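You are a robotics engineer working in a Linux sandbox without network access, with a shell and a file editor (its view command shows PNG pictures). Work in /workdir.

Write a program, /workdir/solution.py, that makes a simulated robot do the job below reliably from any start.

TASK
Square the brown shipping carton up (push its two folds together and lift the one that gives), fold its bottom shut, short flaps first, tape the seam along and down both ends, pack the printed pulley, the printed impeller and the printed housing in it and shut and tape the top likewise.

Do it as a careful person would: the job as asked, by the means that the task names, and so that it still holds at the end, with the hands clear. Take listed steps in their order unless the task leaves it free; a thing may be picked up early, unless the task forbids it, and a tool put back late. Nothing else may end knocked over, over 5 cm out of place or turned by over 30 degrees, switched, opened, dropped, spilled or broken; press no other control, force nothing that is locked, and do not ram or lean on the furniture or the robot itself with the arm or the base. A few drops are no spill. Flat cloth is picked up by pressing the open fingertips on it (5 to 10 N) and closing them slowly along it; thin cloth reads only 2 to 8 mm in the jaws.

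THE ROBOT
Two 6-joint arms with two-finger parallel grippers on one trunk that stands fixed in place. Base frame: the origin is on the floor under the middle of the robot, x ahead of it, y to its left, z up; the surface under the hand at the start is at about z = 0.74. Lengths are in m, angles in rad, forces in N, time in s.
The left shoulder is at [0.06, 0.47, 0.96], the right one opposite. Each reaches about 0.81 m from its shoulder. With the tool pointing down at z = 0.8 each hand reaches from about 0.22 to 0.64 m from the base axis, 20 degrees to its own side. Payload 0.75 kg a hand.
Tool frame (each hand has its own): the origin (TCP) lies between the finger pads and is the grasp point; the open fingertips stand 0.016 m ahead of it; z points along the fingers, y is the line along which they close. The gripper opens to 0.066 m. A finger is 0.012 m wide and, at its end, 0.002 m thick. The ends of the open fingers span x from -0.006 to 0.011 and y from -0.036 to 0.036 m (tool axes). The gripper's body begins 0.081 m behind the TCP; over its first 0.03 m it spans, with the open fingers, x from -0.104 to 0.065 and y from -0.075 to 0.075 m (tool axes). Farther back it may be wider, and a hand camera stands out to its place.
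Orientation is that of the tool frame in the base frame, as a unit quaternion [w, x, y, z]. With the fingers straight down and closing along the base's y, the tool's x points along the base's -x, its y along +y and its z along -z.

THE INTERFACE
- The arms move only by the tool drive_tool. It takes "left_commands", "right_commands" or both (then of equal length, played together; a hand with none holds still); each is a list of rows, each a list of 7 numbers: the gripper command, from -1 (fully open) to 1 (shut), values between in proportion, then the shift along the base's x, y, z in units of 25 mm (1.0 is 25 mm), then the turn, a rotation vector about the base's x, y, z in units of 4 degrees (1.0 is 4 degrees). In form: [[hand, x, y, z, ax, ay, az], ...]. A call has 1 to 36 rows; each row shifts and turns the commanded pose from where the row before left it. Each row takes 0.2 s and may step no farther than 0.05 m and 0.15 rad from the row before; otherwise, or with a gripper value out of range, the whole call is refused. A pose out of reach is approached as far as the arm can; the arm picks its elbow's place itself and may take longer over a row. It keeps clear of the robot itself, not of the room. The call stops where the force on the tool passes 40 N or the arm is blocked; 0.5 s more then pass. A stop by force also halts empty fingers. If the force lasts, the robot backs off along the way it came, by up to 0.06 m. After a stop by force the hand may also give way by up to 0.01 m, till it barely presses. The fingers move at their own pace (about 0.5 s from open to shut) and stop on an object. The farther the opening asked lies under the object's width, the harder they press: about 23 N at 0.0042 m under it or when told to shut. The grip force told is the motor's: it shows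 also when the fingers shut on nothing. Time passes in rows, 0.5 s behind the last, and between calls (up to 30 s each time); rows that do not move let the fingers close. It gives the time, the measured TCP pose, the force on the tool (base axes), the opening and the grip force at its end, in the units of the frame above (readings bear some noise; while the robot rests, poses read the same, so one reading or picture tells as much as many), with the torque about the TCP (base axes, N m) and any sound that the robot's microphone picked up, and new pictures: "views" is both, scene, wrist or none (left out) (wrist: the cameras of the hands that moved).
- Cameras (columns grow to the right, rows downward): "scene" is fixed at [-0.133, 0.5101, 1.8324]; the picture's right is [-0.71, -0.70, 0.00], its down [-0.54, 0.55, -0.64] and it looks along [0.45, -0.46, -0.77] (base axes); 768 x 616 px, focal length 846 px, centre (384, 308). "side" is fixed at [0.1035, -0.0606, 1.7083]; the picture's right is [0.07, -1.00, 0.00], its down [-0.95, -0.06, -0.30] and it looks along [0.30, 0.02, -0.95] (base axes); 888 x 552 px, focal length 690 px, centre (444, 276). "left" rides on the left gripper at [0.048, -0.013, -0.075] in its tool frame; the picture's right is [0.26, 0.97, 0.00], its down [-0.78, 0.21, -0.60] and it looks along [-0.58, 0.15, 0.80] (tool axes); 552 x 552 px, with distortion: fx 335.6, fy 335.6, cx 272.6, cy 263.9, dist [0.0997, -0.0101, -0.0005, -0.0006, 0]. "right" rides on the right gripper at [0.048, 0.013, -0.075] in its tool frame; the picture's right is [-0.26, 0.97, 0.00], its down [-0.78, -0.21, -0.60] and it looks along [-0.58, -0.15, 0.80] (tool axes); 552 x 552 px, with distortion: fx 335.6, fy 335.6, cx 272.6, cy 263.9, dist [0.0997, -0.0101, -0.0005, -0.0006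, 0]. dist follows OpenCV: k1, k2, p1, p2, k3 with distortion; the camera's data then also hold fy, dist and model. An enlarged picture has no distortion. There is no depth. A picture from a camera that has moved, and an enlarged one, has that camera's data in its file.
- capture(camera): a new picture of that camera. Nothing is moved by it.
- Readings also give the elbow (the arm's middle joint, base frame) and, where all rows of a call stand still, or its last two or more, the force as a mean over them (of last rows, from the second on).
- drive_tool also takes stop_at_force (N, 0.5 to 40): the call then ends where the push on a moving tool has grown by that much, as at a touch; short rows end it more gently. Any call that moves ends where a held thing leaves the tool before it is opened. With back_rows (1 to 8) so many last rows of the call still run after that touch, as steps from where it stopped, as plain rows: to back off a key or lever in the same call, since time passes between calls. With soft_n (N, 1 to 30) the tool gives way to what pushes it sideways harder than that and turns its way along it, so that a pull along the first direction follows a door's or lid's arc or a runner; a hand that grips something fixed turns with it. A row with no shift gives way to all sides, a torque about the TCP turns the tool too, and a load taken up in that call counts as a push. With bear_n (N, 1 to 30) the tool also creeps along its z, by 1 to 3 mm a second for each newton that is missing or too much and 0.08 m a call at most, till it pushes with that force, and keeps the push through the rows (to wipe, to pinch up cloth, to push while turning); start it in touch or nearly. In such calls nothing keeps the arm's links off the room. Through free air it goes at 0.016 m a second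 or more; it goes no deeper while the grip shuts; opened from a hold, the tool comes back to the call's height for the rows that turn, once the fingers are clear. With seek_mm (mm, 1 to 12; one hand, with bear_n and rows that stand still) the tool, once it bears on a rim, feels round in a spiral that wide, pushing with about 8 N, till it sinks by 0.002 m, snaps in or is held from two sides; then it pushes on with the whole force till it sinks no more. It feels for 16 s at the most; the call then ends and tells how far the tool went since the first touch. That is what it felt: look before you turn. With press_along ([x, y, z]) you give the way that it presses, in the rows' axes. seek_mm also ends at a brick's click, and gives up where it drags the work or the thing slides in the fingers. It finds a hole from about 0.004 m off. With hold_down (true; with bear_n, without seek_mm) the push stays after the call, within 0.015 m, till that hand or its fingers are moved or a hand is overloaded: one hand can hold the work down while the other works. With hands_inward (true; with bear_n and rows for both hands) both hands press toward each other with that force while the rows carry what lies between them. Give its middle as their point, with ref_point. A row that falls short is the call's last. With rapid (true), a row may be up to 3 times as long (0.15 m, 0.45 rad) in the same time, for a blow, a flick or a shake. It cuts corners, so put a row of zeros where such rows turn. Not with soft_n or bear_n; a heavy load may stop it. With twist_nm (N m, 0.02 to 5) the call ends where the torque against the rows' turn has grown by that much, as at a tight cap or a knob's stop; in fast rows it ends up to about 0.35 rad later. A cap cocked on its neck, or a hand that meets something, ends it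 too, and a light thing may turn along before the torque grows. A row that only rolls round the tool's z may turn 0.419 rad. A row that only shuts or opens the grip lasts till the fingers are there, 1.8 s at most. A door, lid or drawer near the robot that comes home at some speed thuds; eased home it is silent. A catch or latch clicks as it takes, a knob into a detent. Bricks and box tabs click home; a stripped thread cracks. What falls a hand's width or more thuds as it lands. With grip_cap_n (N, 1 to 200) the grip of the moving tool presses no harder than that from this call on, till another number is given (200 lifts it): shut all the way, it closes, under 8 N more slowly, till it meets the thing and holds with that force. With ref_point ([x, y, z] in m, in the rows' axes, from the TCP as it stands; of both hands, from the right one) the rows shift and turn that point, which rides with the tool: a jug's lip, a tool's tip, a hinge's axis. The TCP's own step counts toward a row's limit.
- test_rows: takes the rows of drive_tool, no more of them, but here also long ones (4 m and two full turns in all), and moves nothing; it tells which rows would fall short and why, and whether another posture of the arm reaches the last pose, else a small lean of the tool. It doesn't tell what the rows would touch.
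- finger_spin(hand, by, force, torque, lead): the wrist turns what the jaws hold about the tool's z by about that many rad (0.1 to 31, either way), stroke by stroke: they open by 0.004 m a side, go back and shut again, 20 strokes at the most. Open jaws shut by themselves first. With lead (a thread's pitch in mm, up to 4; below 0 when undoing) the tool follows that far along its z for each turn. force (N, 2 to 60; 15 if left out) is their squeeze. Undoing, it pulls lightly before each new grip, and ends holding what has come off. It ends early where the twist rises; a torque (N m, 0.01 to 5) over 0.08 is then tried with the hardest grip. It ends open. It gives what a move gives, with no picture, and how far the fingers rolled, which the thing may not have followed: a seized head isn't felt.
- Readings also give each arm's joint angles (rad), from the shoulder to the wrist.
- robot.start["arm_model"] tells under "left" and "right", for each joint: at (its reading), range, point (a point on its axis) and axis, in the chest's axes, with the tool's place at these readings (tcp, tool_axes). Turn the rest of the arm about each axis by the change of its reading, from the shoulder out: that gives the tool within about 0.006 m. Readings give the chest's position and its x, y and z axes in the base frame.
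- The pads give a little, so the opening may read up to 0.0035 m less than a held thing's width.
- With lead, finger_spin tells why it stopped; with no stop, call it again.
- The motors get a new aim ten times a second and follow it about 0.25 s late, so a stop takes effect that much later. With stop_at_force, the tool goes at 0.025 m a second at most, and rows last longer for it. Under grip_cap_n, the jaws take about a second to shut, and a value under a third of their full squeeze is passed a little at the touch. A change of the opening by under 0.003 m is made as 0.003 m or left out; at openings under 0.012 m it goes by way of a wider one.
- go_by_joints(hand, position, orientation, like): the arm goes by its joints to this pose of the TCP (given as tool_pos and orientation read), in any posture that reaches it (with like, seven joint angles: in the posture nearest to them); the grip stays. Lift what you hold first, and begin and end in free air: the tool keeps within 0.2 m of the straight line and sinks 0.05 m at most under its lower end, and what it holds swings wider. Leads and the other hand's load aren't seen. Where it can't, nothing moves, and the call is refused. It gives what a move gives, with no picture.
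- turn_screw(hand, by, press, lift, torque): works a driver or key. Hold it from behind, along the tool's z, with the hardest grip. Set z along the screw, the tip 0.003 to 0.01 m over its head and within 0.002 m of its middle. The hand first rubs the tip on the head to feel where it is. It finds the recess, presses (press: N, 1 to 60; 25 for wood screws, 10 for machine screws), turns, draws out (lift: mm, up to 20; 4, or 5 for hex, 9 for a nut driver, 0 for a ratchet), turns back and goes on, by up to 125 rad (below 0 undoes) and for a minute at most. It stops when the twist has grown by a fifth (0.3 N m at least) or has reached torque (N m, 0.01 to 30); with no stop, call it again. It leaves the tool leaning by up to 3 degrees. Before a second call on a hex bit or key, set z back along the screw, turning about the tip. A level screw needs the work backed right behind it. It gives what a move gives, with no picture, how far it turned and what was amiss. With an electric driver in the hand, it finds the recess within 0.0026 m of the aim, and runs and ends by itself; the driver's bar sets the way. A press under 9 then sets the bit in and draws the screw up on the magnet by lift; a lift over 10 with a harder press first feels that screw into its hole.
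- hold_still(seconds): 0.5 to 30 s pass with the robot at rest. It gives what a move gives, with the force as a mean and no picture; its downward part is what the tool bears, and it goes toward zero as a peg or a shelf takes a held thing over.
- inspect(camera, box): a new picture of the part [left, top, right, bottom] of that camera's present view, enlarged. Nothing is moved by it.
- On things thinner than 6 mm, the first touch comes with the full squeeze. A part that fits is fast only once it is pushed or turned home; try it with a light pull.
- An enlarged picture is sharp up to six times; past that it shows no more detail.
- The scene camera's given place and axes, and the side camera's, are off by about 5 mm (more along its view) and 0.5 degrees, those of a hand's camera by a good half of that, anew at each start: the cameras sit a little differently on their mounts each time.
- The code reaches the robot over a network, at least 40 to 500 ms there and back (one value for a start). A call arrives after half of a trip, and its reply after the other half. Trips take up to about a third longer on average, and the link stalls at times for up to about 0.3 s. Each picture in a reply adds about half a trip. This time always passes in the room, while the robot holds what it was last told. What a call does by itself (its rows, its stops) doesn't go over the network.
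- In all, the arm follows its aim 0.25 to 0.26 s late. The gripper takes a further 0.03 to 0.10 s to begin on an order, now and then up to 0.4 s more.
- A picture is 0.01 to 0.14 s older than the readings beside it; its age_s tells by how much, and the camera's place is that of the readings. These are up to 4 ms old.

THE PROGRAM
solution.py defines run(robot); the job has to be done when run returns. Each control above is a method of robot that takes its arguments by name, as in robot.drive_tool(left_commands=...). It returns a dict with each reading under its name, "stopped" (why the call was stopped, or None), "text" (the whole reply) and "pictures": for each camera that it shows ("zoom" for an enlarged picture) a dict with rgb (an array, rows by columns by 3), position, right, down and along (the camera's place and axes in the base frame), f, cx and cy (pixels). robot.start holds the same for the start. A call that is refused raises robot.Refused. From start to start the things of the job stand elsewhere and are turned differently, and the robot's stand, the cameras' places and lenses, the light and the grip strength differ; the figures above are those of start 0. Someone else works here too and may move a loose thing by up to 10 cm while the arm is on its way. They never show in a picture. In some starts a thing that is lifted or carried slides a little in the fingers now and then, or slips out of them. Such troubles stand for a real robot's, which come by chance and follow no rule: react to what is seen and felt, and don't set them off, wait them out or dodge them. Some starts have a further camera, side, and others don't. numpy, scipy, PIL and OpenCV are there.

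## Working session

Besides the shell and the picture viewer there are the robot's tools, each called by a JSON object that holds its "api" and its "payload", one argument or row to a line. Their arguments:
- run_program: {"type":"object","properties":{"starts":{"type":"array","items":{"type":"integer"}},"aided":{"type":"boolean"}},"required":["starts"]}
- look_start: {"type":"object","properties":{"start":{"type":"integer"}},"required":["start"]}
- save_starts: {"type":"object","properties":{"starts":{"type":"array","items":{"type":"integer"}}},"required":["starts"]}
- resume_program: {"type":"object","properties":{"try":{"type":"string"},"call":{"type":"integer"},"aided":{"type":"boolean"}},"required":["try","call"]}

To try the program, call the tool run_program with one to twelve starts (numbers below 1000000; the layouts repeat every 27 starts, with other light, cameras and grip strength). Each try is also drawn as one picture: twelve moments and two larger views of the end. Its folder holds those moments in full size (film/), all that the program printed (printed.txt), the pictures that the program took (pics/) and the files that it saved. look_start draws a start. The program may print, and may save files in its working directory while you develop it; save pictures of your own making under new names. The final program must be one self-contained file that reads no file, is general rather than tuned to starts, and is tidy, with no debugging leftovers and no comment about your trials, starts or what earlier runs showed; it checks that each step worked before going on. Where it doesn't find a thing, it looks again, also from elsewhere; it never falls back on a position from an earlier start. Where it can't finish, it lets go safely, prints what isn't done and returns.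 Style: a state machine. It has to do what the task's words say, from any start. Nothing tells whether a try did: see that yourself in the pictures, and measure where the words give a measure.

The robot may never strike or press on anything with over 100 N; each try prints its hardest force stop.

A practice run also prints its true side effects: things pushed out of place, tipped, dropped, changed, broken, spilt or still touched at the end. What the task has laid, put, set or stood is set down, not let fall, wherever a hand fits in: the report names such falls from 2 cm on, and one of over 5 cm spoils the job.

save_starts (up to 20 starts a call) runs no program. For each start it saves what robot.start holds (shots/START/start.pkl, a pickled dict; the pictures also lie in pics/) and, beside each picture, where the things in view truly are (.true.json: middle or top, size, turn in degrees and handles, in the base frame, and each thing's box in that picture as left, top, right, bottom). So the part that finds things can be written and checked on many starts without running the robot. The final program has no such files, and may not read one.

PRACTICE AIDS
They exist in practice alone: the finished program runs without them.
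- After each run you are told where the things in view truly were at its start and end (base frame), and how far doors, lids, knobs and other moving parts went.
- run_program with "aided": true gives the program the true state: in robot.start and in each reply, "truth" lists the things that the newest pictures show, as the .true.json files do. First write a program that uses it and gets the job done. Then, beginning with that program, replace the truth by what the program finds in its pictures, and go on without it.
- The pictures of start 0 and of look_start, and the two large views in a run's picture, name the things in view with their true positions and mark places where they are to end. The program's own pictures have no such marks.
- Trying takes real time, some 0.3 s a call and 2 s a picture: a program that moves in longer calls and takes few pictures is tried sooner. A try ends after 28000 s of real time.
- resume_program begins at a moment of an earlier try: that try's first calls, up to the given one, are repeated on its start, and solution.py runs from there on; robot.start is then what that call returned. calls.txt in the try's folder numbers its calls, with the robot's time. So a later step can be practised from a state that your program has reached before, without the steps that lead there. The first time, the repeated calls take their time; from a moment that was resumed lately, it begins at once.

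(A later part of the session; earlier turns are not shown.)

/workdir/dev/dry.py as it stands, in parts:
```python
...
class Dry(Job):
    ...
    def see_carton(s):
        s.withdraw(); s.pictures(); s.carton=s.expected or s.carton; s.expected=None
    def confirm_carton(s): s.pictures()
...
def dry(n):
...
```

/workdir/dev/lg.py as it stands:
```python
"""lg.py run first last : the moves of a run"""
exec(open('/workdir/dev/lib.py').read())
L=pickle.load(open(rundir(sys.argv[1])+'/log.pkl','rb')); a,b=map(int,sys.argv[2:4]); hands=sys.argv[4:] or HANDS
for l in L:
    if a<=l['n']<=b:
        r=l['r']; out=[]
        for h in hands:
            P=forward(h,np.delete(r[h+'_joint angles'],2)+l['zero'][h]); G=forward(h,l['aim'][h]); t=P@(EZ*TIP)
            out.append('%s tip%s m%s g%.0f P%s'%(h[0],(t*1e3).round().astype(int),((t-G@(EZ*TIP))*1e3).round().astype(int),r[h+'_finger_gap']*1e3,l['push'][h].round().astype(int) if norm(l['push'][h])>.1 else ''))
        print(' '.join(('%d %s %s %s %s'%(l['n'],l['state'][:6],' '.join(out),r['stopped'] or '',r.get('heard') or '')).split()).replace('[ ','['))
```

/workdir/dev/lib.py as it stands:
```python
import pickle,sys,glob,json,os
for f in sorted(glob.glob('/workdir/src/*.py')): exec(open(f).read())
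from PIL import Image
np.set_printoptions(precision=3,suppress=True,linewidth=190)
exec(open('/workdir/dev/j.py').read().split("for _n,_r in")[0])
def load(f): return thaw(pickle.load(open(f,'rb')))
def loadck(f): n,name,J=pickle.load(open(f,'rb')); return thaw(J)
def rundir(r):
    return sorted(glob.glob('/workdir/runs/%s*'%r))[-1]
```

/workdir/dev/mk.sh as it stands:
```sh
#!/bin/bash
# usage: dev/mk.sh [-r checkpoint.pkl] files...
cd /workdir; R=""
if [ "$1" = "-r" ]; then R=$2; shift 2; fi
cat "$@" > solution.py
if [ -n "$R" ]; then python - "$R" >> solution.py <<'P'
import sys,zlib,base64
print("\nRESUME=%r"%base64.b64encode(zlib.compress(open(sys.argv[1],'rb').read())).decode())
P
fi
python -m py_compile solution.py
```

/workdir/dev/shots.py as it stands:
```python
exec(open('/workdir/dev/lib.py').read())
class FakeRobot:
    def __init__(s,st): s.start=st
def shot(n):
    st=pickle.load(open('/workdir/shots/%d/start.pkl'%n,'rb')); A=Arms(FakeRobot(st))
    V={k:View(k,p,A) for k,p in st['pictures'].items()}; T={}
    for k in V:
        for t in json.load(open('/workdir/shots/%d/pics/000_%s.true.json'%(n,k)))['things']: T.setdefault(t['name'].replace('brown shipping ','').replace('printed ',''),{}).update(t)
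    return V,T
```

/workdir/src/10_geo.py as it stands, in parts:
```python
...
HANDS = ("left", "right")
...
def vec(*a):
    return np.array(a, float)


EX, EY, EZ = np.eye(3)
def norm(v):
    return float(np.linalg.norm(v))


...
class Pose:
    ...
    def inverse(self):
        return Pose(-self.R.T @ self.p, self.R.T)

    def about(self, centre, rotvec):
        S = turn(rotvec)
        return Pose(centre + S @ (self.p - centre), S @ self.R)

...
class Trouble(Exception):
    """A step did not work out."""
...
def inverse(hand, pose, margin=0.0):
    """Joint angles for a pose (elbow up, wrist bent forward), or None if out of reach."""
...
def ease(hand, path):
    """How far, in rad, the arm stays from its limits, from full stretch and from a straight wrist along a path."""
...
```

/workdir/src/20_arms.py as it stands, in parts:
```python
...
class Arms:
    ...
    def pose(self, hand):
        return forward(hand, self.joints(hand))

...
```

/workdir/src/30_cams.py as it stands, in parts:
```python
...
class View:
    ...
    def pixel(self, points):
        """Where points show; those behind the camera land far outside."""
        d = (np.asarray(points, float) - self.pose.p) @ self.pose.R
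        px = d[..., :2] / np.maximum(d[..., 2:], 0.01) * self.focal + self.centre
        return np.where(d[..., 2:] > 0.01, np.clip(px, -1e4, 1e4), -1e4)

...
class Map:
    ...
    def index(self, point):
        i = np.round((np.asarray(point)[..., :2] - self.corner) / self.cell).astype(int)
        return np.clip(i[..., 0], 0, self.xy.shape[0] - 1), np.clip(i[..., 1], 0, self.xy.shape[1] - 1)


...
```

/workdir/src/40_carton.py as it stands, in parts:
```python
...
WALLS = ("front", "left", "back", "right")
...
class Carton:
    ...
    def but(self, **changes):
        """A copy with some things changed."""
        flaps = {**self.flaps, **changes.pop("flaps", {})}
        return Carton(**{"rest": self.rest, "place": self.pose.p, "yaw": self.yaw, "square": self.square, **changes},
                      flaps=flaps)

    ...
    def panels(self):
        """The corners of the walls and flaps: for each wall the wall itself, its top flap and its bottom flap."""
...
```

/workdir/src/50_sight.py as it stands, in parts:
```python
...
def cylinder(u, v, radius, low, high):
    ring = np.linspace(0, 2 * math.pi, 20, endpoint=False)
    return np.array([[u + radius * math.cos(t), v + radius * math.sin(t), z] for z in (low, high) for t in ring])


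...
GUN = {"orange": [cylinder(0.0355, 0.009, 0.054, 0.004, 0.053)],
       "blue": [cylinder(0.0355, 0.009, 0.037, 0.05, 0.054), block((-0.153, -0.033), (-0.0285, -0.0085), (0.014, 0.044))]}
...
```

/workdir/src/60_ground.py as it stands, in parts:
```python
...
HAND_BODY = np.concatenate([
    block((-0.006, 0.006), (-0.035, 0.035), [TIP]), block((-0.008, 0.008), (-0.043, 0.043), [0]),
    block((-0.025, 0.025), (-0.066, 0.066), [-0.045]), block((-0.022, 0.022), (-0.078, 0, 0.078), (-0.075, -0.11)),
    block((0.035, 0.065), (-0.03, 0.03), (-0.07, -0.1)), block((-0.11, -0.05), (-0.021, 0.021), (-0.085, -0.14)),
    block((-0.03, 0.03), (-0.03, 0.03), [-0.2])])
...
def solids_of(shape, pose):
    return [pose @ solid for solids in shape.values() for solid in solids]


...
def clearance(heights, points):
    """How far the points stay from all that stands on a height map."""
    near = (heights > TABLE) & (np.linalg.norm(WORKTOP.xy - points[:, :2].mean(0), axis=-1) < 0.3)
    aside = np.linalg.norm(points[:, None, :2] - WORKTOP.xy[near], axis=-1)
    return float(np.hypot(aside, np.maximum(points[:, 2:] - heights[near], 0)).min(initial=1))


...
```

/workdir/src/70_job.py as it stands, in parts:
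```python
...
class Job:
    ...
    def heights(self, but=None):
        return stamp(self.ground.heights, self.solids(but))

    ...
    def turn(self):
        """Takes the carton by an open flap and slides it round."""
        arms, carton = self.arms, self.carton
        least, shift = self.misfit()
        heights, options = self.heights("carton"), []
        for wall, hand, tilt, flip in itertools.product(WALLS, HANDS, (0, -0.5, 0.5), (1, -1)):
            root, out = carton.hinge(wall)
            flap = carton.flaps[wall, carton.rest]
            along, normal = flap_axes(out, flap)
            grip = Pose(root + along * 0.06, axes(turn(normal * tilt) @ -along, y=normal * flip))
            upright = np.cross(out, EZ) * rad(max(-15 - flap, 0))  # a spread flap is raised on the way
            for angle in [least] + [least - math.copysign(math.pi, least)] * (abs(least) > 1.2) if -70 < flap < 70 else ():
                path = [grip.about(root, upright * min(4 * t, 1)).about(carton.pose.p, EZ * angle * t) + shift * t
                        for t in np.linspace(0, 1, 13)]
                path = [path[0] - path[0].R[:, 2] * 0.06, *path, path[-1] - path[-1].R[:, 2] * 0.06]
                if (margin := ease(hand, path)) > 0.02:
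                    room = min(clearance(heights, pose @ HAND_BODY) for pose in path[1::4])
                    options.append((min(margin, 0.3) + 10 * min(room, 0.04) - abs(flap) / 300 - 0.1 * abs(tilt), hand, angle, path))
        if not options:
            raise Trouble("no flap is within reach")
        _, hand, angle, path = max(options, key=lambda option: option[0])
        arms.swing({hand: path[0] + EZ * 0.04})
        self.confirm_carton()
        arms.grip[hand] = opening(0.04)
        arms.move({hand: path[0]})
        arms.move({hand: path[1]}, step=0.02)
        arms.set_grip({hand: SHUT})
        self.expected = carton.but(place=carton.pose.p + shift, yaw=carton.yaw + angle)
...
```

{"api": "run_program", "payload": {
  "starts": [15,0,3],
  "aided": true
}}

```text
start 15: the program ran to its end; ended at 285 s after 193 calls; force stops 0; side effects: none; picture: runs/048_start15/film.png
truly, at the start (base frame, m): brown shipping carton middle [0.37, -0.095, 0.742], turned -90.0 degrees; printed pulley middle [0.282, 0.121, 0.755], turned -2.0 degrees; brown shipping carton inside top [0.325, -0.095, 0.818], turned -90.0 degrees; printed impeller middle [0.585, 0.117, 0.754], turned 124.0 degrees; printed housing middle [0.429, 0.256, 0.757], turned -140.0 degrees; brown shipping carton left wall middle [0.37, -0.06, 0.748], turned to 2.0 degrees (shut 90.0, open 0.0); brown shipping carton left bottom flap middle [0.285, -0.06, 0.748], turned to 0.0 degrees (shut 90.0, open 0.0); brown shipping carton front bottom flap middle [0.281, -0.095, 0.742], turned to 0.0 degrees (shut 90.0, open 0.0); brown shipping carton back wall middle [0.37, -0.245, 0.751], turned to 178.0 degrees (shut 90.0, open 0.0); brown shipping carton back bottom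 flap middle [0.281, -0.245, 0.751], turned to 0.0 degrees (shut 90.0, open 0.0); brown shipping carton left top flap middle [0.455, -0.06, 0.748], turned to 0.0 degrees (shut 90.0, open 0.0); brown shipping carton front top flap middle [0.459, -0.095, 0.742], turned to 0.0 degrees (shut 90.0, open 0.0); brown shipping carton right wall middle [0.37, -0.28, 0.744], turned to 2.0 degrees (shut 90.0, open 0.0); brown shipping carton back top flap middle [0.459, -0.245, 0.751], turned to 0.0 degrees (shut 90.0, open 0.0); brown shipping carton right bottom flap middle [0.285, -0.28, 0.744], turned to -0.0 degrees (shut 90.0, open 0.0); brown shipping carton right top flap middle [0.455, -0.28, 0.744], turned to -0.0 degrees (shut 90.0, open 0.0)
truly, at the end (base frame, m): brown shipping carton middle [0.296, 0.008, 0.866], turned -89.0 degrees; printed pulley middle [0.252, 0.344, 0.755], turned 43.0 degrees; brown shipping carton inside top [0.372, 0.009, 0.911], turned -89.0 degrees; printed impeller middle [0.313, 0.446, 0.754], turned -153.0 degrees; printed housing middle [0.342, 0.348, 0.757], turned 105.0 degrees; brown shipping carton left bottom flap middle [0.37, 0.08, 0.913], turned to 89.7 degrees (shut 90.0, open 0.0); brown shipping carton right bottom flap middle [0.375, -0.067, 0.913], turned to 90.3 degrees (shut 90.0, open 0.0); brown shipping carton left wall middle [0.371, 0.118, 0.866], turned to 87.7 degrees (shut 90.0, open 0.0); brown shipping carton front bottom flap middle [0.296, 0.008, 0.955], turned to 0.3 degrees (shut 90.0, open 0.0); brown shipping carton back bottom flap middle [0.449, 0.004, 0.955], turned to 0.0 degrees (shut 90.0, open 0.0); brown shipping carton right wall middle [0.374, -0.106, 0.866], turned to 87.7 degrees (shut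 90.0, open 0.0); brown shipping carton left top flap middle [0.371, 0.118, 0.782], turned to 0.0 degrees (shut 90.0, open 0.0); brown shipping carton back wall middle [0.449, 0.004, 0.866], turned to 92.3 degrees (shut 90.0, open 0.0); brown shipping carton right top flap middle [0.374, -0.106, 0.782], turned to 0.0 degrees (shut 90.0, open 0.0); brown shipping carton front top flap middle [0.296, 0.008, 0.778], turned to 1.2 degrees (shut 90.0, open 0.0); brown shipping carton back top flap middle [0.449, 0.004, 0.778], turned to 0.8 degrees (shut 90.0, open 0.0)
truly, parts that move: brown shipping carton left wall turns from 90 (shut) to 0 (open) degrees: 2 at the start, 2 to 135 on the way, 87.7 at the end; brown shipping carton left bottom flap turns from 90 (shut) to 0 (open) degrees: 0 at the start, 0 to 170.7 on the way, 89.7 at the end; brown shipping carton front bottom flap turns from 90 (shut) to 0 (open) degrees: 0 at the start, 0 to 0.3 on the way, 0.3 at the end; brown shipping carton back wall turns from 90 (shut) to 0 (open) degrees: 178 at the start, 45 to 178 on the way, 92.3 at the end; brown shipping carton back bottom flap turns from 90 (shut) to 0 (open) degrees: 0 at the start, 0 to 0 on the way, 0 at the end; brown shipping carton left top flap turns from 90 (shut) to 0 (open) degrees: 0 at the start, 0 to 0 on the way, 0 at the end; brown shipping carton front top flap turns from 90 (shut) to 0 (open) degrees: 0 at the start, 0 to 1.6 on the way, 1.2 at the end; brown shipping carton right wall turns from 90 (shut) to 0 (open) degrees: 2 at the start, 2 to 135 on the way, 87.7 at the end
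>calibrate #0 t=0
>survey #11 t=34
    gun #43 (array([ 426., -488.]), 6.9) | true ([0.424, -0.485, 0.769], 8.0, 0)
    flat #43 front(374,-174) y90 sq2 | true front(370,-170) y90 sq2 d7 
    pulley #43 [288. 117.] err [ 6. -4.] False  
    impeller #43 [590. 112.] err [ 5. -5.] False  
    housing #43 [436. 251.] err [ 7. -5.] 1  
    find #48 front(374,-173) y90 sq2 | true front(370,-170) y90 sq2 d7 
>clear #48 t=92
    housing #53 [436. 252.] err [ 7. -4.] 0  
    housing #65 [347. 342.] err [ 5. -6.] 0  
    pulley #70 [286. 115.] err [ 4. -6.] False  
    pulley #85 [258. 340.] err [ 6. -4.] False  
    impeller #90 [590. 111.] err [ 5. -6.] False  
    impeller #103 [320. 444.] err [ 7. -2.] False  
    find #108 front(374,-173) y90 sq2 | true front(370,-170) y90 sq2 d7 
>lay #108 t=160
    find #124 front(378,-100) y93 sq2 | true front(374,-96) y93 sq2 d8 
>square_up #124 t=178
    find #153 front(370,-41) y92 sq79 | true front(366,-37) y92 sq78 d9 
>roll #153 t=219
    find #174 BOT(374,1) y89 sq90 f[0, 0, 0, 2] | true BOT(370,5) y90 sq90 f[0, 0, 0, 0] d6 
>fold_short #174 t=249
    find #193 BOT(376,2) y90 sq88 f[0, 88, 0, 88] | true BOT(372,6) y91 sq88 f[0, 90, 0, 90] d7 
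>turn #193 t=284
Traceback (most recent call last):
  File "solution.py", line 1896, in run
    try: J.run(first)
         ~~~~~^^^^^^^
  File "solution.py", line 1015, in run
    state = getattr(self, state)() or "choose"
            ~~~~~~~~~~~~~~~~~~~~^^
  File "solution.py", line 1894, in wrapped
    return f()
  File "solution.py", line 1485, in turn
    for angle in [least] + [least - math.copysign(math.pi, least)] * (abs(least) > 1.2) if -70 < flap < 70 else ():
                           ~~~~~~~~~~~~~~~~~~~~~~~~~~~~~~~~~~~~~~~~^~~~~~~~~~~~~~~~~~~~
TypeError: can't multiply sequence by non-int of type 'numpy.bool'
END #193 t=284 cpu=31

start 0: the program ran to its end; ended at 282 s after 193 calls; force stops 0; side effects: none; picture: runs/048_start0/film.png
truly, at the start (base frame, m): brown shipping carton middle [0.401, -0.113, 0.742], turned -81.0 degrees; printed pulley middle [0.512, 0.267, 0.755], turned -21.0 degrees; brown shipping carton inside top [0.357, -0.119, 0.818], turned -81.0 degrees; printed impeller middle [0.464, 0.101, 0.754], turned -113.0 degrees; printed housing middle [0.661, 0.212, 0.757], turned -10.0 degrees; brown shipping carton left wall middle [0.395, -0.078, 0.748], turned to 2.0 degrees (shut 90.0, open 0.0); brown shipping carton left bottom flap middle [0.312, -0.091, 0.748], turned to 0.0 degrees (shut 90.0, open 0.0); brown shipping carton front bottom flap middle [0.313, -0.126, 0.742], turned to 0.0 degrees (shut 90.0, open 0.0); brown shipping carton left top flap middle [0.479, -0.065, 0.748], turned to 0.0 degrees (shut 90.0, open 0.0); brown shipping carton front top flap middle [0.489, -0.099, 0.742], turned to 0.0 degrees (shut 90.0, open 0.0); brown shipping carton back wall middle [0.424, -0.261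, 0.751], turned to 178.0 degrees (shut 90.0, open 0.0); brown shipping carton back bottom flap middle [0.336, -0.274, 0.751], turned to 0.0 degrees (shut 90.0, open 0.0); brown shipping carton back top flap middle [0.511, -0.247, 0.751], turned to 0.0 degrees (shut 90.0, open 0.0); leaflet middle [0.733, -0.091, 0.873], turned -84.0 degrees; blue tape gun middle [0.425, -0.452, 0.769], turned 11.0 degrees
truly, at the end (base frame, m): brown shipping carton middle [0.313, 0.009, 0.866], turned -90.0 degrees; printed pulley middle [0.341, 0.345, 0.755], turned -35.0 degrees; brown shipping carton inside top [0.39, 0.009, 0.911], turned -90.0 degrees; printed impeller middle [0.322, 0.427, 0.754], turned -99.0 degrees; printed housing middle [0.427, 0.362, 0.757], turned 74.0 degrees; brown shipping carton left bottom flap middle [0.388, 0.08, 0.908], turned to 97.3 degrees (shut 90.0, open 0.0); brown shipping carton right bottom flap middle [0.392, -0.068, 0.908], turned to 97.4 degrees (shut 90.0, open 0.0); brown shipping carton left wall middle [0.39, 0.117, 0.866], turned to 87.4 degrees (shut 90.0, open 0.0); brown shipping carton right wall middle [0.39, -0.106, 0.866], turned to 87.4 degrees (shut 90.0, open 0.0); brown shipping carton back bottom flap middle [0.467, 0.003, 0.955], turned to 0.0 degrees (shut 90.0, open 0.0); brown shipping carton front bottom flap middle [0.313, 0.009, 0.955], turned to 0.3 degrees (shut 90.0, open 0.0); brown shipping carton back wall middle [0.467, 0.003, 0.866], turned to 92.6 degrees (shut 90.0, open 0.0); brown shipping carton left top flap middle [0.39, 0.117, 0.782], turned to 0.0 degrees (shut 90.0, open 0.0); brown shipping carton right top flap middle [0.39, -0.106, 0.782], turned to -0.0 degrees (shut 90.0, open 0.0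); brown shipping carton back top flap middle [0.466, 0.003, 0.778], turned to 0.5 degrees (shut 90.0, open 0.0); brown shipping carton front top flap middle [0.314, 0.009, 0.778], turned to 1.2 degrees (shut 90.0, open 0.0)
truly, parts that move: brown shipping carton left wall turns from 90 (shut) to 0 (open) degrees: 2 at the start, 2 to 135 on the way, 87.4 at the end; brown shipping carton left bottom flap turns from 90 (shut) to 0 (open) degrees: 0 at the start, 0 to 171.5 on the way, 97.3 at the end; brown shipping carton front bottom flap turns from 90 (shut) to 0 (open) degrees: 0 at the start, 0 to 0.3 on the way, 0.3 at the end; brown shipping carton left top flap turns from 90 (shut) to 0 (open) degrees: 0 at the start, 0 to 0 on the way, 0 at the end; brown shipping carton front top flap turns from 90 (shut) to 0 (open) degrees: 0 at the start, -0.3 to 1.9 on the way, 1.2 at the end; brown shipping carton back wall turns from 90 (shut) to 0 (open) degrees: 178 at the start, 45 to 178 on the way, 92.6 at the end; brown shipping carton back bottom flap turns from 90 (shut) to 0 (open) degrees: 0 at the start, 0 to 0 on the way, 0 at the end; brown shipping carton back top flap turns from 90 (shut) to 0 (open) degrees: 0 at the start, -1 to 0.9 on the way, 0.5 at the end
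>calibrate #0 t=0
>survey #11 t=34
    gun #43 (array([ 430., -458.]), 10.4) | true ([0.425, -0.452, 0.769], 11.0, 0)
    flat #43 front(416,-192) y98 sq2 | true front(412,-187) y99 sq2 d9 
    pulley #43 [519. 263.] err [ 7. -4.] False  
    impeller #43 [468.  98.] err [ 4. -3.] False  
    housing #43 [667. 206.] err [ 6. -6.] 1  
    find #48 front(415,-191) y98 sq3 | true front(412,-187) y99 sq2 d7 
>clear #48 t=92
    pulley #53 [519. 262.] err [ 7. -5.] False  
    pulley #66 [348. 341.] err [ 7. -4.] False  
    housing #71 [668. 207.] err [ 7. -5.] 1  
    housing #86 [434. 358.] err [ 7. -4.] 2  
    impeller #91 [468.  96.] err [ 4. -5.] False  
    impeller #106 [329. 424.] err [ 7. -3.] False  
    find #111 front(415,-191) y98 sq4 | true front(412,-187) y99 sq2 d8 
>lay #111 t=161
    find #127 front(402,-67) y93 sq3 | true front(399,-63) y93 sq2 d7 
>square_up #127 t=180
    find #156 front(399,-9) y92 sq79 | true front(395,-6) y93 sq79 d7 
>roll #156 t=222
    find #177 BOT(396,1) y90 sq89 f[0, 0, 0, 0] | true BOT(391,4) y90 sq90 f[0, 0, 0, 0] d8 
>fold_short #177 t=251
    find #193 BOT(394,1) y91 sq86 f[0, 95, -2, 96] | true BOT(390,6) y90 sq87 f[0, 97, 0, 97] d9 
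>turn #193 t=281
Traceback (most recent call last):
  File "solution.py", line 1896, in run
    try: J.run(first)
         ~~~~~^^^^^^^
  File "solution.py", line 1015, in run
    state = getattr(self, state)() or "choose"
            ~~~~~~~~~~~~~~~~~~~~^^
  File "solution.py", line 1894, in wrapped
    return f()
  File "solution.py", line 1485, in turn
    for angle in [least] + [least - math.copysign(math.pi, least)] * (abs(least) > 1.2) if -70 < flap < 70 else ():
                           ~~~~~~~~~~~~~~~~~~~~~~~~~~~~~~~~~~~~~~~~^~~~~~~~~~~~~~~~~~~~
TypeError: can't multiply sequence by non-int of type 'numpy.bool'
END #193 t=281 cpu=28

start 3: the program ran to its end; ended at 286 s after 196 calls; force stops 0; side effects: none; picture: runs/048_start3/film.png
truly, at the start (base frame, m): brown shipping carton middle [0.387, -0.104, 0.742], turned -77.0 degrees; printed pulley middle [0.503, 0.069, 0.755], turned 65.0 degrees; brown shipping carton inside top [0.344, -0.113, 0.818], turned -77.0 degrees; printed impeller middle [0.555, 0.166, 0.754], turned -107.0 degrees; printed housing middle [0.356, 0.099, 0.757], turned -172.0 degrees; brown shipping carton back bottom flap middle [0.334, -0.269, 0.751], turned to 0.0 degrees (shut 90.0, open 0.0); brown shipping carton back wall middle [0.42, -0.25, 0.751], turned to 178.0 degrees (shut 90.0, open 0.0); brown shipping carton front bottom flap middle [0.301, -0.123, 0.742], turned to 0.0 degrees (shut 90.0, open 0.0); brown shipping carton back top flap middle [0.507, -0.23, 0.751], turned to 0.0 degrees (shut 90.0, open 0.0); brown shipping carton left bottom flap middle [0.297, -0.088, 0.748], turned to 0.0 degrees (shut 90.0, open 0.0); brown shipping carton left wall middle [0.38, -0.069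, 0.748], turned to 2.0 degrees (shut 90.0, open 0.0); brown shipping carton front top flap middle [0.474, -0.084, 0.742], turned to 0.0 degrees (shut 90.0, open 0.0); brown shipping carton left top flap middle [0.462, -0.051, 0.748], turned to 0.0 degrees (shut 90.0, open 0.0); red scrap tray middle [0.54, 0.33, 0.754], turned -90.0 degrees; leaflet middle [0.689, -0.121, 0.873], turned -87.0 degrees
truly, at the end (base frame, m): brown shipping carton middle [0.32, 0.005, 0.866], turned -89.0 degrees; printed pulley middle [0.36, 0.429, 0.755], turned 65.0 degrees; brown shipping carton inside top [0.397, 0.006, 0.911], turned -89.0 degrees; printed impeller middle [0.349, 0.342, 0.754], turned -168.0 degrees; printed housing middle [0.436, 0.362, 0.757], turned 74.0 degrees; brown shipping carton right bottom flap middle [0.4, -0.071, 0.913], turned to 90.4 degrees (shut 90.0, open 0.0); brown shipping carton left bottom flap middle [0.395, 0.077, 0.915], turned to 87.6 degrees (shut 90.0, open 0.0); brown shipping carton left wall middle [0.396, 0.115, 0.866], turned to 87.8 degrees (shut 90.0, open 0.0); brown shipping carton right wall middle [0.399, -0.109, 0.866], turned to 87.8 degrees (shut 90.0, open 0.0); brown shipping carton front bottom flap middle [0.321, 0.005, 0.955], turned to 0.3 degrees (shut 90.0, open 0.0); brown shipping carton back bottom flap middle [0.474, 0.001, 0.955], turned to 0.0 degrees (shut 90.0, open 0.0); brown shipping carton left top flap middle [0.396, 0.115, 0.782], turned to 0.0 degrees (shut 90.0, open 0.0); brown shipping carton right top flap middle [0.399, -0.108, 0.782], turned to 1.1 degrees (shut 90.0, open 0.0); brown shipping carton back wall middle [0.474, 0.001, 0.866], turned to 92.2 degrees (shut 90.0, open 0.0);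 red scrap tray middle [0.54, 0.33, 0.754], turned -90.0 degrees; thumb nut middle [0.474, 0.537, 0.834], turned -90.0 degrees
truly, parts that move: brown shipping carton back bottom flap turns from 90 (shut) to 0 (open) degrees: 0 at the start, 0 to 0 on the way, 0 at the end; brown shipping carton back wall turns from 90 (shut) to 0 (open) degrees: 178 at the start, 45 to 178 on the way, 92.2 at the end; brown shipping carton front bottom flap turns from 90 (shut) to 0 (open) degrees: 0 at the start, 0 to 0.3 on the way, 0.3 at the end; brown shipping carton back top flap turns from 90 (shut) to 0 (open) degrees: 0 at the start, -0.1 to 1.8 on the way, 0.6 at the end; brown shipping carton left bottom flap turns from 90 (shut) to 0 (open) degrees: 0 at the start, 0 to 167 on the way, 87.6 at the end; brown shipping carton left wall turns from 90 (shut) to 0 (open) degrees: 2 at the start, 2 to 135 on the way, 87.8 at the end; brown shipping carton front top flap turns from 90 (shut) to 0 (open) degrees: 0 at the start, 0 to 2.3 on the way, 1.4 at the end; brown shipping carton left top flap turns from 90 (shut) to 0 (open) degrees: 0 at the start, 0 to 0 on the way, 0 at the end
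>calibrate #0 t=0
>survey #11 t=34
    gun #43 (array([ 530., -557.]), 4.6) | true ([0.526, -0.553, 0.769], 6.0, 0)
    flat #43 front(405,-179) y102 sq2 | true front(404,-177) y103 sq2 d4 
    pulley #43 [505.  68.] err [ 2. -1.] False  
    impeller #43 [555. 165.] err [ 0. -1.] False  
    housing #43 [356.  97.] err [ 0. -2.] 0  
    find #48 front(405,-178) y102 sq3 | true front(404,-177) y103 sq2 d4 
>clear #48 t=92
    impeller #53 [553. 165.] err [-2. -1.] False  
    impeller #67 [347. 342.] err [-2.  0.] False  
    housing #72 [355.  96.] err [-1. -3.] 0  
    housing #87 [434. 362.] err [-2. -0.] 1  
    pulley #92 [500.  69.] err [-3. -0.] False  
    pulley #106 [359. 429.] err [-1.  0.] False  
    find #111 front(404,-178) y102 sq3 | true front(404,-177) y103 sq2 d4 
>lay #111 t=162
    find #127 front(399,-104) y92 sq3 | true front(399,-102) y92 sq2 d4 
>square_up #127 t=181
    find #156 front(387,-46) y89 sq80 | true front(387,-45) y88 sq80 d2 
>roll #156 t=223
    find #177 BOT(395,1) y90 sq90 f[0, -1, -2, 0] | true BOT(396,2) y90 sq90 f[0, 0, 0, 0] d3 
>fold_short #177 t=252
    find #196 BOT(397,2) y91 sq88 f[-2, 86, -1, 88] | true BOT(397,3) y91 sq88 f[0, 88, 0, 90] d3 
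>turn #196 t=284
Traceback (most recent call last):
  File "solution.py", line 1896, in run
    try: J.run(first)
         ~~~~~^^^^^^^
  File "solution.py", line 1015, in run
    state = getattr(self, state)() or "choose"
            ~~~~~~~~~~~~~~~~~~~~^^
  File "solution.py", line 1894, in wrapped
    return f()
  File "solution.py", line 1485, in turn
    for angle in [least] + [least - math.copysign(math.pi, least)] * (abs(least) > 1.2) if -70 < flap < 70 else ():
                           ~~~~~~~~~~~~~~~~~~~~~~~~~~~~~~~~~~~~~~~~^~~~~~~~~~~~~~~~~~~~
TypeError: can't multiply sequence by non-int of type 'numpy.bool'
END #196 t=284 cpu=28
```

```bash
cd /workdir && python - <<'E'
p='/workdir/src/70_job.py'; s=open(p).read()
s=s.replace('''        heights, options = self.heights("carton"), []
        for wall, hand, tilt, flip in itertools.product(WALLS, HANDS, (0, -0.5, 0.5), (1, -1)):
''','''        heights, options = self.heights("carton"), []
        walls = [wall for wall in WALLS if abs(carton.flaps[wall, carton.rest]) < 70]
        angles = [least, least - math.copysign(math.pi, least)] if abs(least) > 1.2 else [least]
        for wall, angle, hand, tilt, flip in itertools.product(walls, angles, HANDS, (0, -0.5, 0.5), (1, -1)):
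''')
old=s[s.index('            for angle in [least] + [least'):s.index('        if not options:\n            raise Trouble("no flap')]
new='''            path = [grip.about(root, upright * min(4 * t, 1)).about(carton.pose.p, EZ * angle * t) + shift * t
                    for t in np.linspace(0, 1, 13)]
            path = [path[0] - path[0].R[:, 2] * 0.06, *path, path[-1] - path[-1].R[:, 2] * 0.06]
            if (margin := ease(hand, path)) > 0.02:
                room = min(clearance(heights, pose @ HAND_BODY) for pose in path[1::4])
                options.append((min(margin, 0.3) + 10 * min(room, 0.04) - abs(flap) / 300 - 0.1 * abs(tilt), hand, angle, path))
'''
s=s.replace(old,new); open(p,'w').write(s)
p='/workdir/dev/dry.py'; s=open(p).read()
s=s.replace("s.carton=s.expected or s.carton; s.expected=None","c=s.expected or s.carton; s.carton=c.but(yaw=np.float64(c.yaw+.01),square=np.float64(c.square),flaps={k:np.float64(v) for k,v in c.flaps.items()}); s.expected=None")
open(p,'w').write(s)
E
export OMP_NUM_THREADS=1; python dev/dry.py 15 | cut -c1-200; dev/mk.sh -r runs/048_start15/ck_193_turn.pkl src/*.py dev/j.py
```

```text
-- 15 The carton is packed and taped shut.
t=802 mid 0.395 shelf 0.34 edge 0.19 depth 0.65 clear lay .. pack pack pack ..
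   tape_seam {'q5': 0.247}
```

{"api": "resume_program", "payload": {
  "try": "048_start15",
  "call": 193,
  "aided": true
}}

```text
start 15: the program ran to its end; ended at 966 s after 473 calls; force stops 0; side effects: none; picture: runs/049_start15/film.png
truly, at the start (base frame, m): brown shipping carton middle [0.37, -0.095, 0.742], turned -90.0 degrees; printed pulley middle [0.282, 0.121, 0.755], turned -2.0 degrees; brown shipping carton inside top [0.325, -0.095, 0.818], turned -90.0 degrees; printed impeller middle [0.585, 0.117, 0.754], turned 124.0 degrees; printed housing middle [0.429, 0.256, 0.757], turned -140.0 degrees; brown shipping carton left wall middle [0.37, -0.06, 0.748], turned to 2.0 degrees (shut 90.0, open 0.0); brown shipping carton left bottom flap middle [0.285, -0.06, 0.748], turned to 0.0 degrees (shut 90.0, open 0.0); brown shipping carton front bottom flap middle [0.281, -0.095, 0.742], turned to 0.0 degrees (shut 90.0, open 0.0); brown shipping carton back wall middle [0.37, -0.245, 0.751], turned to 178.0 degrees (shut 90.0, open 0.0); brown shipping carton back bottom flap middle [0.281, -0.245, 0.751], turned to 0.0 degrees (shut 90.0, open 0.0); brown shipping carton left top flap middle [0.455, -0.06, 0.748], turned to 0.0 degrees (shut 90.0, open 0.0); brown shipping carton front top flap middle [0.459, -0.095, 0.742], turned to 0.0 degrees (shut 90.0, open 0.0); brown shipping carton right wall middle [0.37, -0.28, 0.744], turned to 2.0 degrees (shut 90.0, open 0.0); brown shipping carton back top flap middle [0.459, -0.245, 0.751], turned to 0.0 degrees (shut 90.0, open 0.0); brown shipping carton right bottom flap middle [0.285, -0.28, 0.744], turned to -0.0 degrees (shut 90.0, open 0.0); brown shipping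 carton right top flap middle [0.455, -0.28, 0.744], turned to -0.0 degrees (shut 90.0, open 0.0)
truly, at the end (base frame, m): brown shipping carton middle [0.374, 0.041, 0.794], turned 11.0 degrees; printed pulley middle [0.413, -0.018, 0.762], turned -93.0 degrees; brown shipping carton inside top [0.388, -0.034, 0.748], turned 11.0 degrees; printed impeller middle [0.405, -0.078, 0.758], turned -159.0 degrees; printed housing middle [0.365, -0.022, 0.763], turned -75.0 degrees; brown shipping carton front top flap middle [0.37, 0.061, 0.876], turned to -33.6 degrees (shut 90.0, open 0.0); brown shipping carton back top flap middle [0.413, -0.136, 0.87], turned to -45.4 degrees (shut 90.0, open 0.0); brown shipping carton back wall middle [0.408, -0.109, 0.792], turned to 92.6 degrees (shut 90.0, open 0.0); brown shipping carton left top flap middle [0.318, -0.046, 0.841], turned to 87.6 degrees (shut 90.0, open 0.0); brown shipping carton right top flap middle [0.464, -0.022, 0.842], turned to 86.5 degrees (shut 90.0, open 0.0); brown shipping carton left wall middle [0.281, -0.055, 0.793], turned to 87.4 degrees (shut 90.0, open 0.0); brown shipping carton front bottom flap middle [0.381, 0.004, 0.743], turned to 89.7 degrees (shut 90.0, open 0.0); brown shipping carton back bottom flap middle [0.401, -0.071, 0.742], turned to 89.5 degrees (shut 90.0, open 0.0); brown shipping carton right wall middle [0.501, -0.013, 0.793], turned to 87.4 degrees (shut 90.0, open 0.0); brown shipping carton right bottom flap middle [0.464, -0.021, 0.746], turned to 89.7 degrees (shut 90.0, open 0.0); blue tape gun middle [0.43, -0.482, 0.769], turned 8.0 degrees
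truly, parts that move: brown shipping carton left wall turns from 90 (shut) to 0 (open) degrees: 2 at the start, 2 to 135 on the way, 87.4 at the end; brown shipping carton left bottom flap turns from 90 (shut) to 0 (open) degrees: 0 at the start, 0 to 170.7 on the way, 89.7 at the end; brown shipping carton front bottom flap turns from 90 (shut) to 0 (open) degrees: 0 at the start, 0 to 90.3 on the way, 89.7 at the end; brown shipping carton back wall turns from 90 (shut) to 0 (open) degrees: 178 at the start, 45 to 178 on the way, 92.6 at the end; brown shipping carton back bottom flap turns from 90 (shut) to 0 (open) degrees: 0 at the start, -0.6 to 90.4 on the way, 89.5 at the end; brown shipping carton left top flap turns from 90 (shut) to 0 (open) degrees: 0 at the start, 0 to 170 on the way, 87.6 at the end; brown shipping carton front top flap turns from 90 (shut) to 0 (open) degrees: 0 at the start, -93 to 2.2 on the way, -33.6 at the end; brown shipping carton right wall turns from 90 (shut) to 0 (open) degrees: 2 at the start, 2 to 135 on the way, 87.4 at the end
d8 
>pack #428 t=643
    pulley #434 [255. 340.] err [ 3. -4.] False  
    pulley #458 [354.  42.] err [ 4. -4.] False 6 
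    find #463 TOP(379,73) y-1 sq88 f[-46, 2, -46, -2] | true TOP(374,78) y-1 sq88 f[-46, 0, -46, 0] d9 
>pack #463 t=682
    impeller #469 [318. 441.] err [ 5. -5.] False  
    follow #479 TOP(385,85) y5 sq88 f[-46, 2, -46, -2] | true TOP(374,78) y-1 sq88 f[-46, 0, -46, 0] d32 MISSEEN
    impeller #487 [373. 109.] err [ 2. -5.] False  
    find #492 TOP(378,74) y-1 sq88 f[-46, 1, -45, -1] | true TOP(374,78) y-1 sq88 f[-46, 0, -46, 0] d8 
>pack #492 t=721
    housing #498 [347. 341.] err [ 5. -7.] 0  
    follow #509 TOP(374,63) y3 sq88 f[-46, 1, -45, -1] | true TOP(374,78) y-1 sq88 f[-46, 0, -46, 0] d26 MISSEEN
    housing #520 [404.  43.] err [ 4. -6.] -1 6 
    find #525 TOP(378,73) y-1 sq88 f[-46, 1, -46, -2] | true TOP(374,78) y-1 sq88 f[-46, 0, -46, 0] d8 
>turn #525 t=759
    find #541 TOP(375,0) y-90 sq88 f[-46, -1, -42, -2] | true TOP(371,5) y-90 sq88 f[-46, 0, -46, -1] d8 
>fold_short #541 t=786
    find #559 TOP(380,2) y-90 sq88 f[-45, 88, -44, 87] | true TOP(377,6) y-89 sq88 f[-46, 89, -46, 88] d7 
>turn #559 t=818
    find #575 TOP(384,-30) y0 sq88 f[-45, 88, -34, 87] | true TOP(381,-25) y-179 sq88 f[-32, 88, -45, 87] d7 
>fold_long #575 t=844
    follow #580 TOP(392,-54) y4 sq88 f[-45, 88, -34, 87] | true TOP(389,-37) y-174 sq88 f[-32, 88, -68, 87] TILT8 d26 MISSEEN
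fold_long: the carton has been moved
    find #595 TOP(393,-37) y-176 sq88 f[-34, 89, -46, 89] | true TOP(390,-33) y-175 sq88 f[-33, 88, -45, 87] d6 
>fold_long #595 t=871
    follow #600 TOP(408,-62) y-169 sq88 f[-34, 89, -46, 89] | true TOP(398,-47) y-170 sq88 f[-33, 88, -67, 87] TILT9 d25 
fold_long: the carton has been moved
    find #615 TOP(401,-40) y-171 sq88 f[-35, 87, -46, 88] | true TOP(397,-37) y-170 sq88 f[-34, 88, -46, 87] d6 
>turn #615 t=895
    find #631 TOP(383,-27) y-180 sq88 f[-33, 88, -44, 89] | true TOP(380,-23) y-180 sq88 f[-32, 88, -45, 86] d7 
>fold_long #631 t=918
    follow #636 TOP(390,-56) y-177 sq88 f[-33, 88, -44, 89] | true TOP(385,-37) y-175 sq88 f[-32, 88, -65, 86] TILT9 d24 
fold_long: the carton has been moved
    find #651 TOP(388,-34) y-175 sq88 f[-35, 88, -45, 89] | true TOP(384,-30) y-175 sq88 f[-33, 88, -46, 86] d7 
>fold_long #651 t=944
    follow #656 TOP(398,-63) y-171 sq88 f[-35, 88, -45, 89] | true TOP(393,-44) y-169 sq87 f[-33, 88, -64, 86] TILT10 d23 
fold_long: the carton has been moved
HALT
END #666 t=966 cpu=103
```

```bash
cd /workdir && head -32 runs/049_start15/printed.txt | cut -c1-170; python dev/lg.py 049 570 577
```

```text
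>turn #193 t=284
    find #209 BOT(374,-29) y179 sq88 f[1, 86, -2, 92] | true BOT(370,-24) y180 sq87 f[0, 90, -1, 90] d8 
>fold_long #209 t=304
    fit #225 BOT(373,-23) y182 sq87 f[90, 90, 92, 90] | true BOT(368,-20) y-177 sq87 f[90, 90, 90, 90] d7 
>take_gun #225 t=331
    gun #229 (array([ 427., -488.]), 6.9) | true ([0.424, -0.485, 0.769], 8.0, 0)
    gun #234 (array([ 423., -490.]), 5.7) | true ([0.424, -0.485, 0.769], 8.0, 0)
    hold #245 dip 39.0 [-54.  -18.5  13. ]
take_gun: the right hand cannot reach [ 0.491 -0.004  1.136]
>return_gun #254 t=377
    gun #264 (array([ 427., -487.]), 8.0) | true ([0.423, -0.484, 0.769], 8.0, 0)
    find #269 BOT(362,-22) y183 sq88 f[53, 90, 52, 90] | true BOT(358,-19) y-177 sq87 f[53, 90, 53, 90] d6 
>fold_long #269 t=405
    follow #274 BOT(365,-22) y178 sq88 f[53, 90, 52, 90] | true BOT(358,-19) y-177 sq87 f[53, 90, 53, 90] d19 
fold_long: the carton has been moved
    find #289 BOT(361,-23) y183 sq88 f[52, 90, 51, 90] | true BOT(358,-19) y-177 sq87 f[53, 90, 53, 90] d6 
>fold_long #289 t=427
    follow #294 BOT(363,-23) y179 sq88 f[52, 90, 51, 90] | true BOT(358,-19) y-177 sq87 f[53, 90, 53, 90] d16 
    fit #308 BOT(360,-22) y183 sq88 f[90, 90, 89, 90] | true BOT(356,-19) y-177 sq87 f[90, 90, 90, 90] d7 
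>take_gun #308 t=451
    gun #312 (array([ 426., -488.]), 6.9) | true ([0.423, -0.484, 0.769], 8.0, 0)
    gun #317 (array([ 422., -489.]), 5.7) | true ([0.423, -0.484, 0.769], 8.0, 0)
    hold #329 dip 39.0 [-54.  -18.5  12.5]
>tape_far_wall #330 t=489
>tape_seam #339 t=502
>tape_near_wall #357 t=529
>cut #364 t=539
>return_gun #374 t=552
    gun #384 (array([ 433., -486.]), 6.9) | true ([0.43, -0.482, 0.769], 8.0, 0)
    find #389 BOT(359,-22) y183 sq88 f[78, 90, 79, 90] | true BOT(355,-19) y-177 sq88 f[90, 90, 90, 90] d17 
>roll #389 t=580
    follow #395 BOT(360,-23) y183 sq88 f[78, 90, 79, 90] | true BOT(355,-19) y-177 sq88 f[90, 90, 90, 90] d18 
570 turn l tip[381 72 945] m[-1 -2 0] g66 P r tip[351 -163 1097] m[-1 0 6] g66 P
571 choose l tip[350 215 1053] m[-2 -1 2] g66 P r tip[350 -162 1097] m[-2 1 6] g66 P
576 fold_l l tip[355 115 912] m[-1 -2 -1] g66 P r tip[376 -181 871] m[-4 4 -2] g66 P
```

View /workdir/runs/049_start15/film.png

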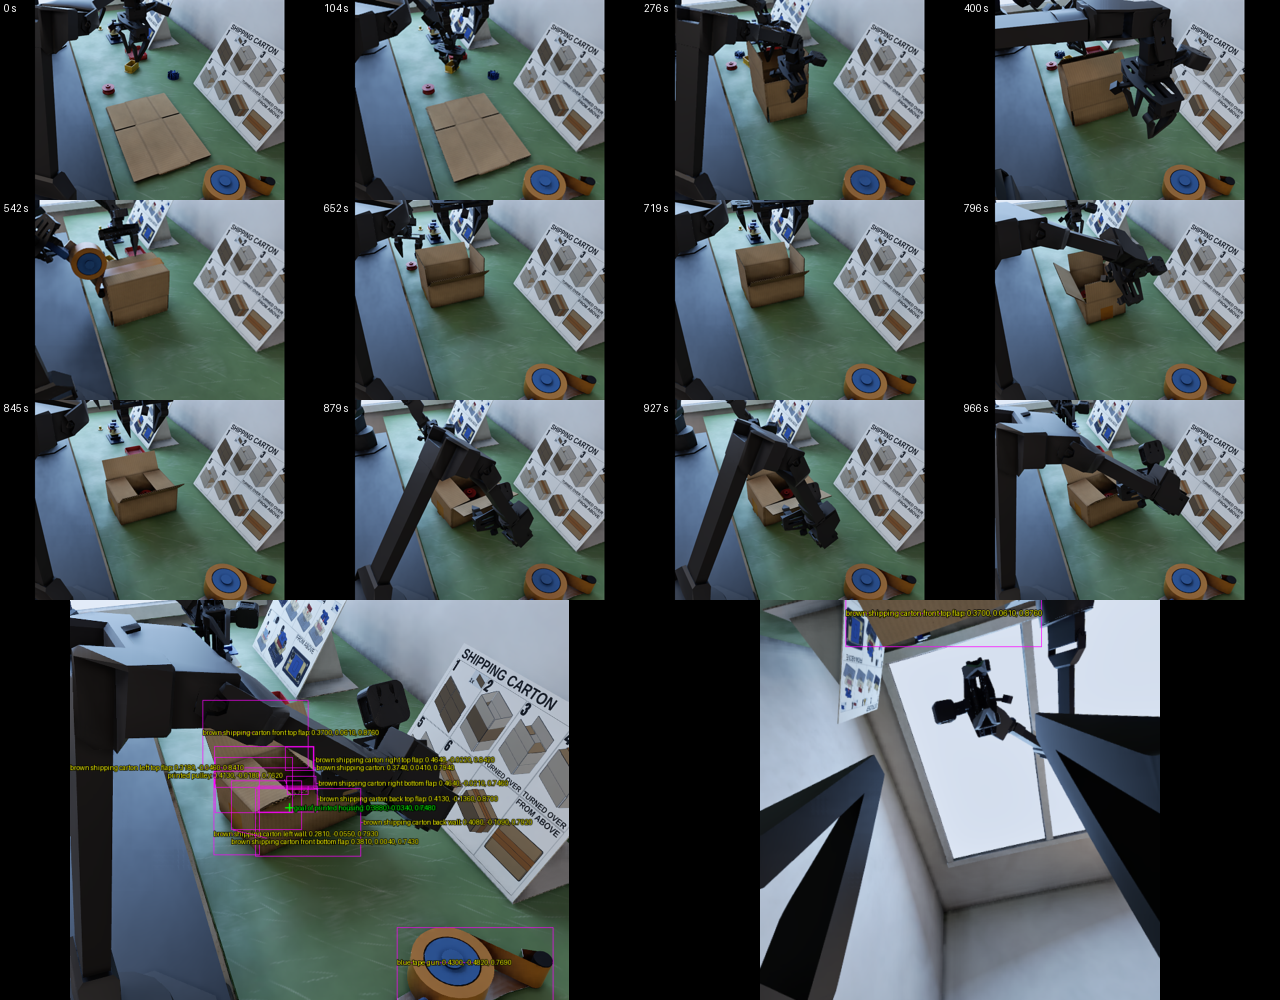

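```bash
cd /workdir
cat >> dev/lib.py <<'E'
def crop(v,at,r,size,lines=(),img=None):
    c=v.pixel(at); R=r*v.focal[0]/norm(at-v.pose.p); k=size/2/R; M=np.array([[k,0,size/2-k*c[0]],[0,k,size/2-k*c[1]]])
    im=cv2.warpAffine(v.rgb if img is None else img,M,(size,size))
    for ls,col in lines:
        for q in ls:
            px=v.pixel(q)
            if px.min()>-5000: cv2.polylines(im,[((px*k+M[:,2])*8).round().astype(np.int32)],True,col,1,cv2.LINE_AA,3)
    return im
def whole(v,size,lines=()):
    k=size/max(v.size); im=np.zeros((size,size,3),np.uint8); a=cv2.resize(v.rgb,None,fx=k,fy=k,interpolation=cv2.INTER_AREA); im[:a.shape[0],:a.shape[1]]=a[:size,:size]
    for ls,col in lines:
        for q in ls:
            px=v.pixel(q)
            if px.min()>-5000: cv2.polylines(im,[(px*k*8).round().astype(np.int32)],True,col,1,cv2.LINE_AA,3)
    return im
def sheet(rows,out='/tmp/o.png'):
    w=max(len(r) for r in rows); Image.fromarray(np.vstack([np.hstack(r+[np.zeros_like(r[0])]*(w-len(r))) for r in rows])).save(out)
def rings(solids): return [s[k:k+20] for s in solids if len(s)==40 for k in(0,20)]+[s[list(i)] for s in solids if len(s)==8 for i in((0,2,6,4),(1,3,7,5))]
MAG,CYAN=(255,0,255),(0,255,255)
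E
cat > dev/t.py <<'E'
exec(open('/workdir/dev/lib.py').read())
R=rundir('049'); rows=[]
for f in('cfollow_274','cfollow_479','cfollow_509'):
    d=load(R+'/'+f+'.pkl'); rows.append([whole(v,330,[(d['result'].panels(),MAG)]) if v.name in HANDS else crop(v,d['true'].pose.p,.25,330,[(d['result'].panels(),MAG)]) for v in d['views']])
d=load(R+'/hold_329.pkl'); tool=d['args'][0]; G=tool@d['result'].inverse(); G0=tool@d['args'][1].inverse()
L=[(rings(solids_of(GUN,G)+[G@cylinder(.142,-.051,.012,.003,.053)]),MAG),(rings(solids_of(GUN,G0)+[G0@cylinder(.142,-.051,.012,.003,.053)]),CYAN)]
rows.append([whole(v,330,L) if v.name in HANDS else crop(v,G.p,.2,330,L) for v in d['views']]); print(d['TR']['blue tape gun'],d['n'],G@vec(0,0,.029),G0@vec(0,0,.029))
sheet(rows)
E
python dev/t.py
```

```text
{'name': 'blue tape gun', 'centre': [0.465, -0.234, 1.097], 'size': [0.307, 0.125, 0.058], 'yaw': 7.0, 'tilt': 91, 'foot_top_z': [0.932, 1.263], 'handles': [[0.422, -0.238, 1.182]], 'call': 329} 329 [ 0.467 -0.243  1.093] [ 0.466 -0.234  1.096]
```

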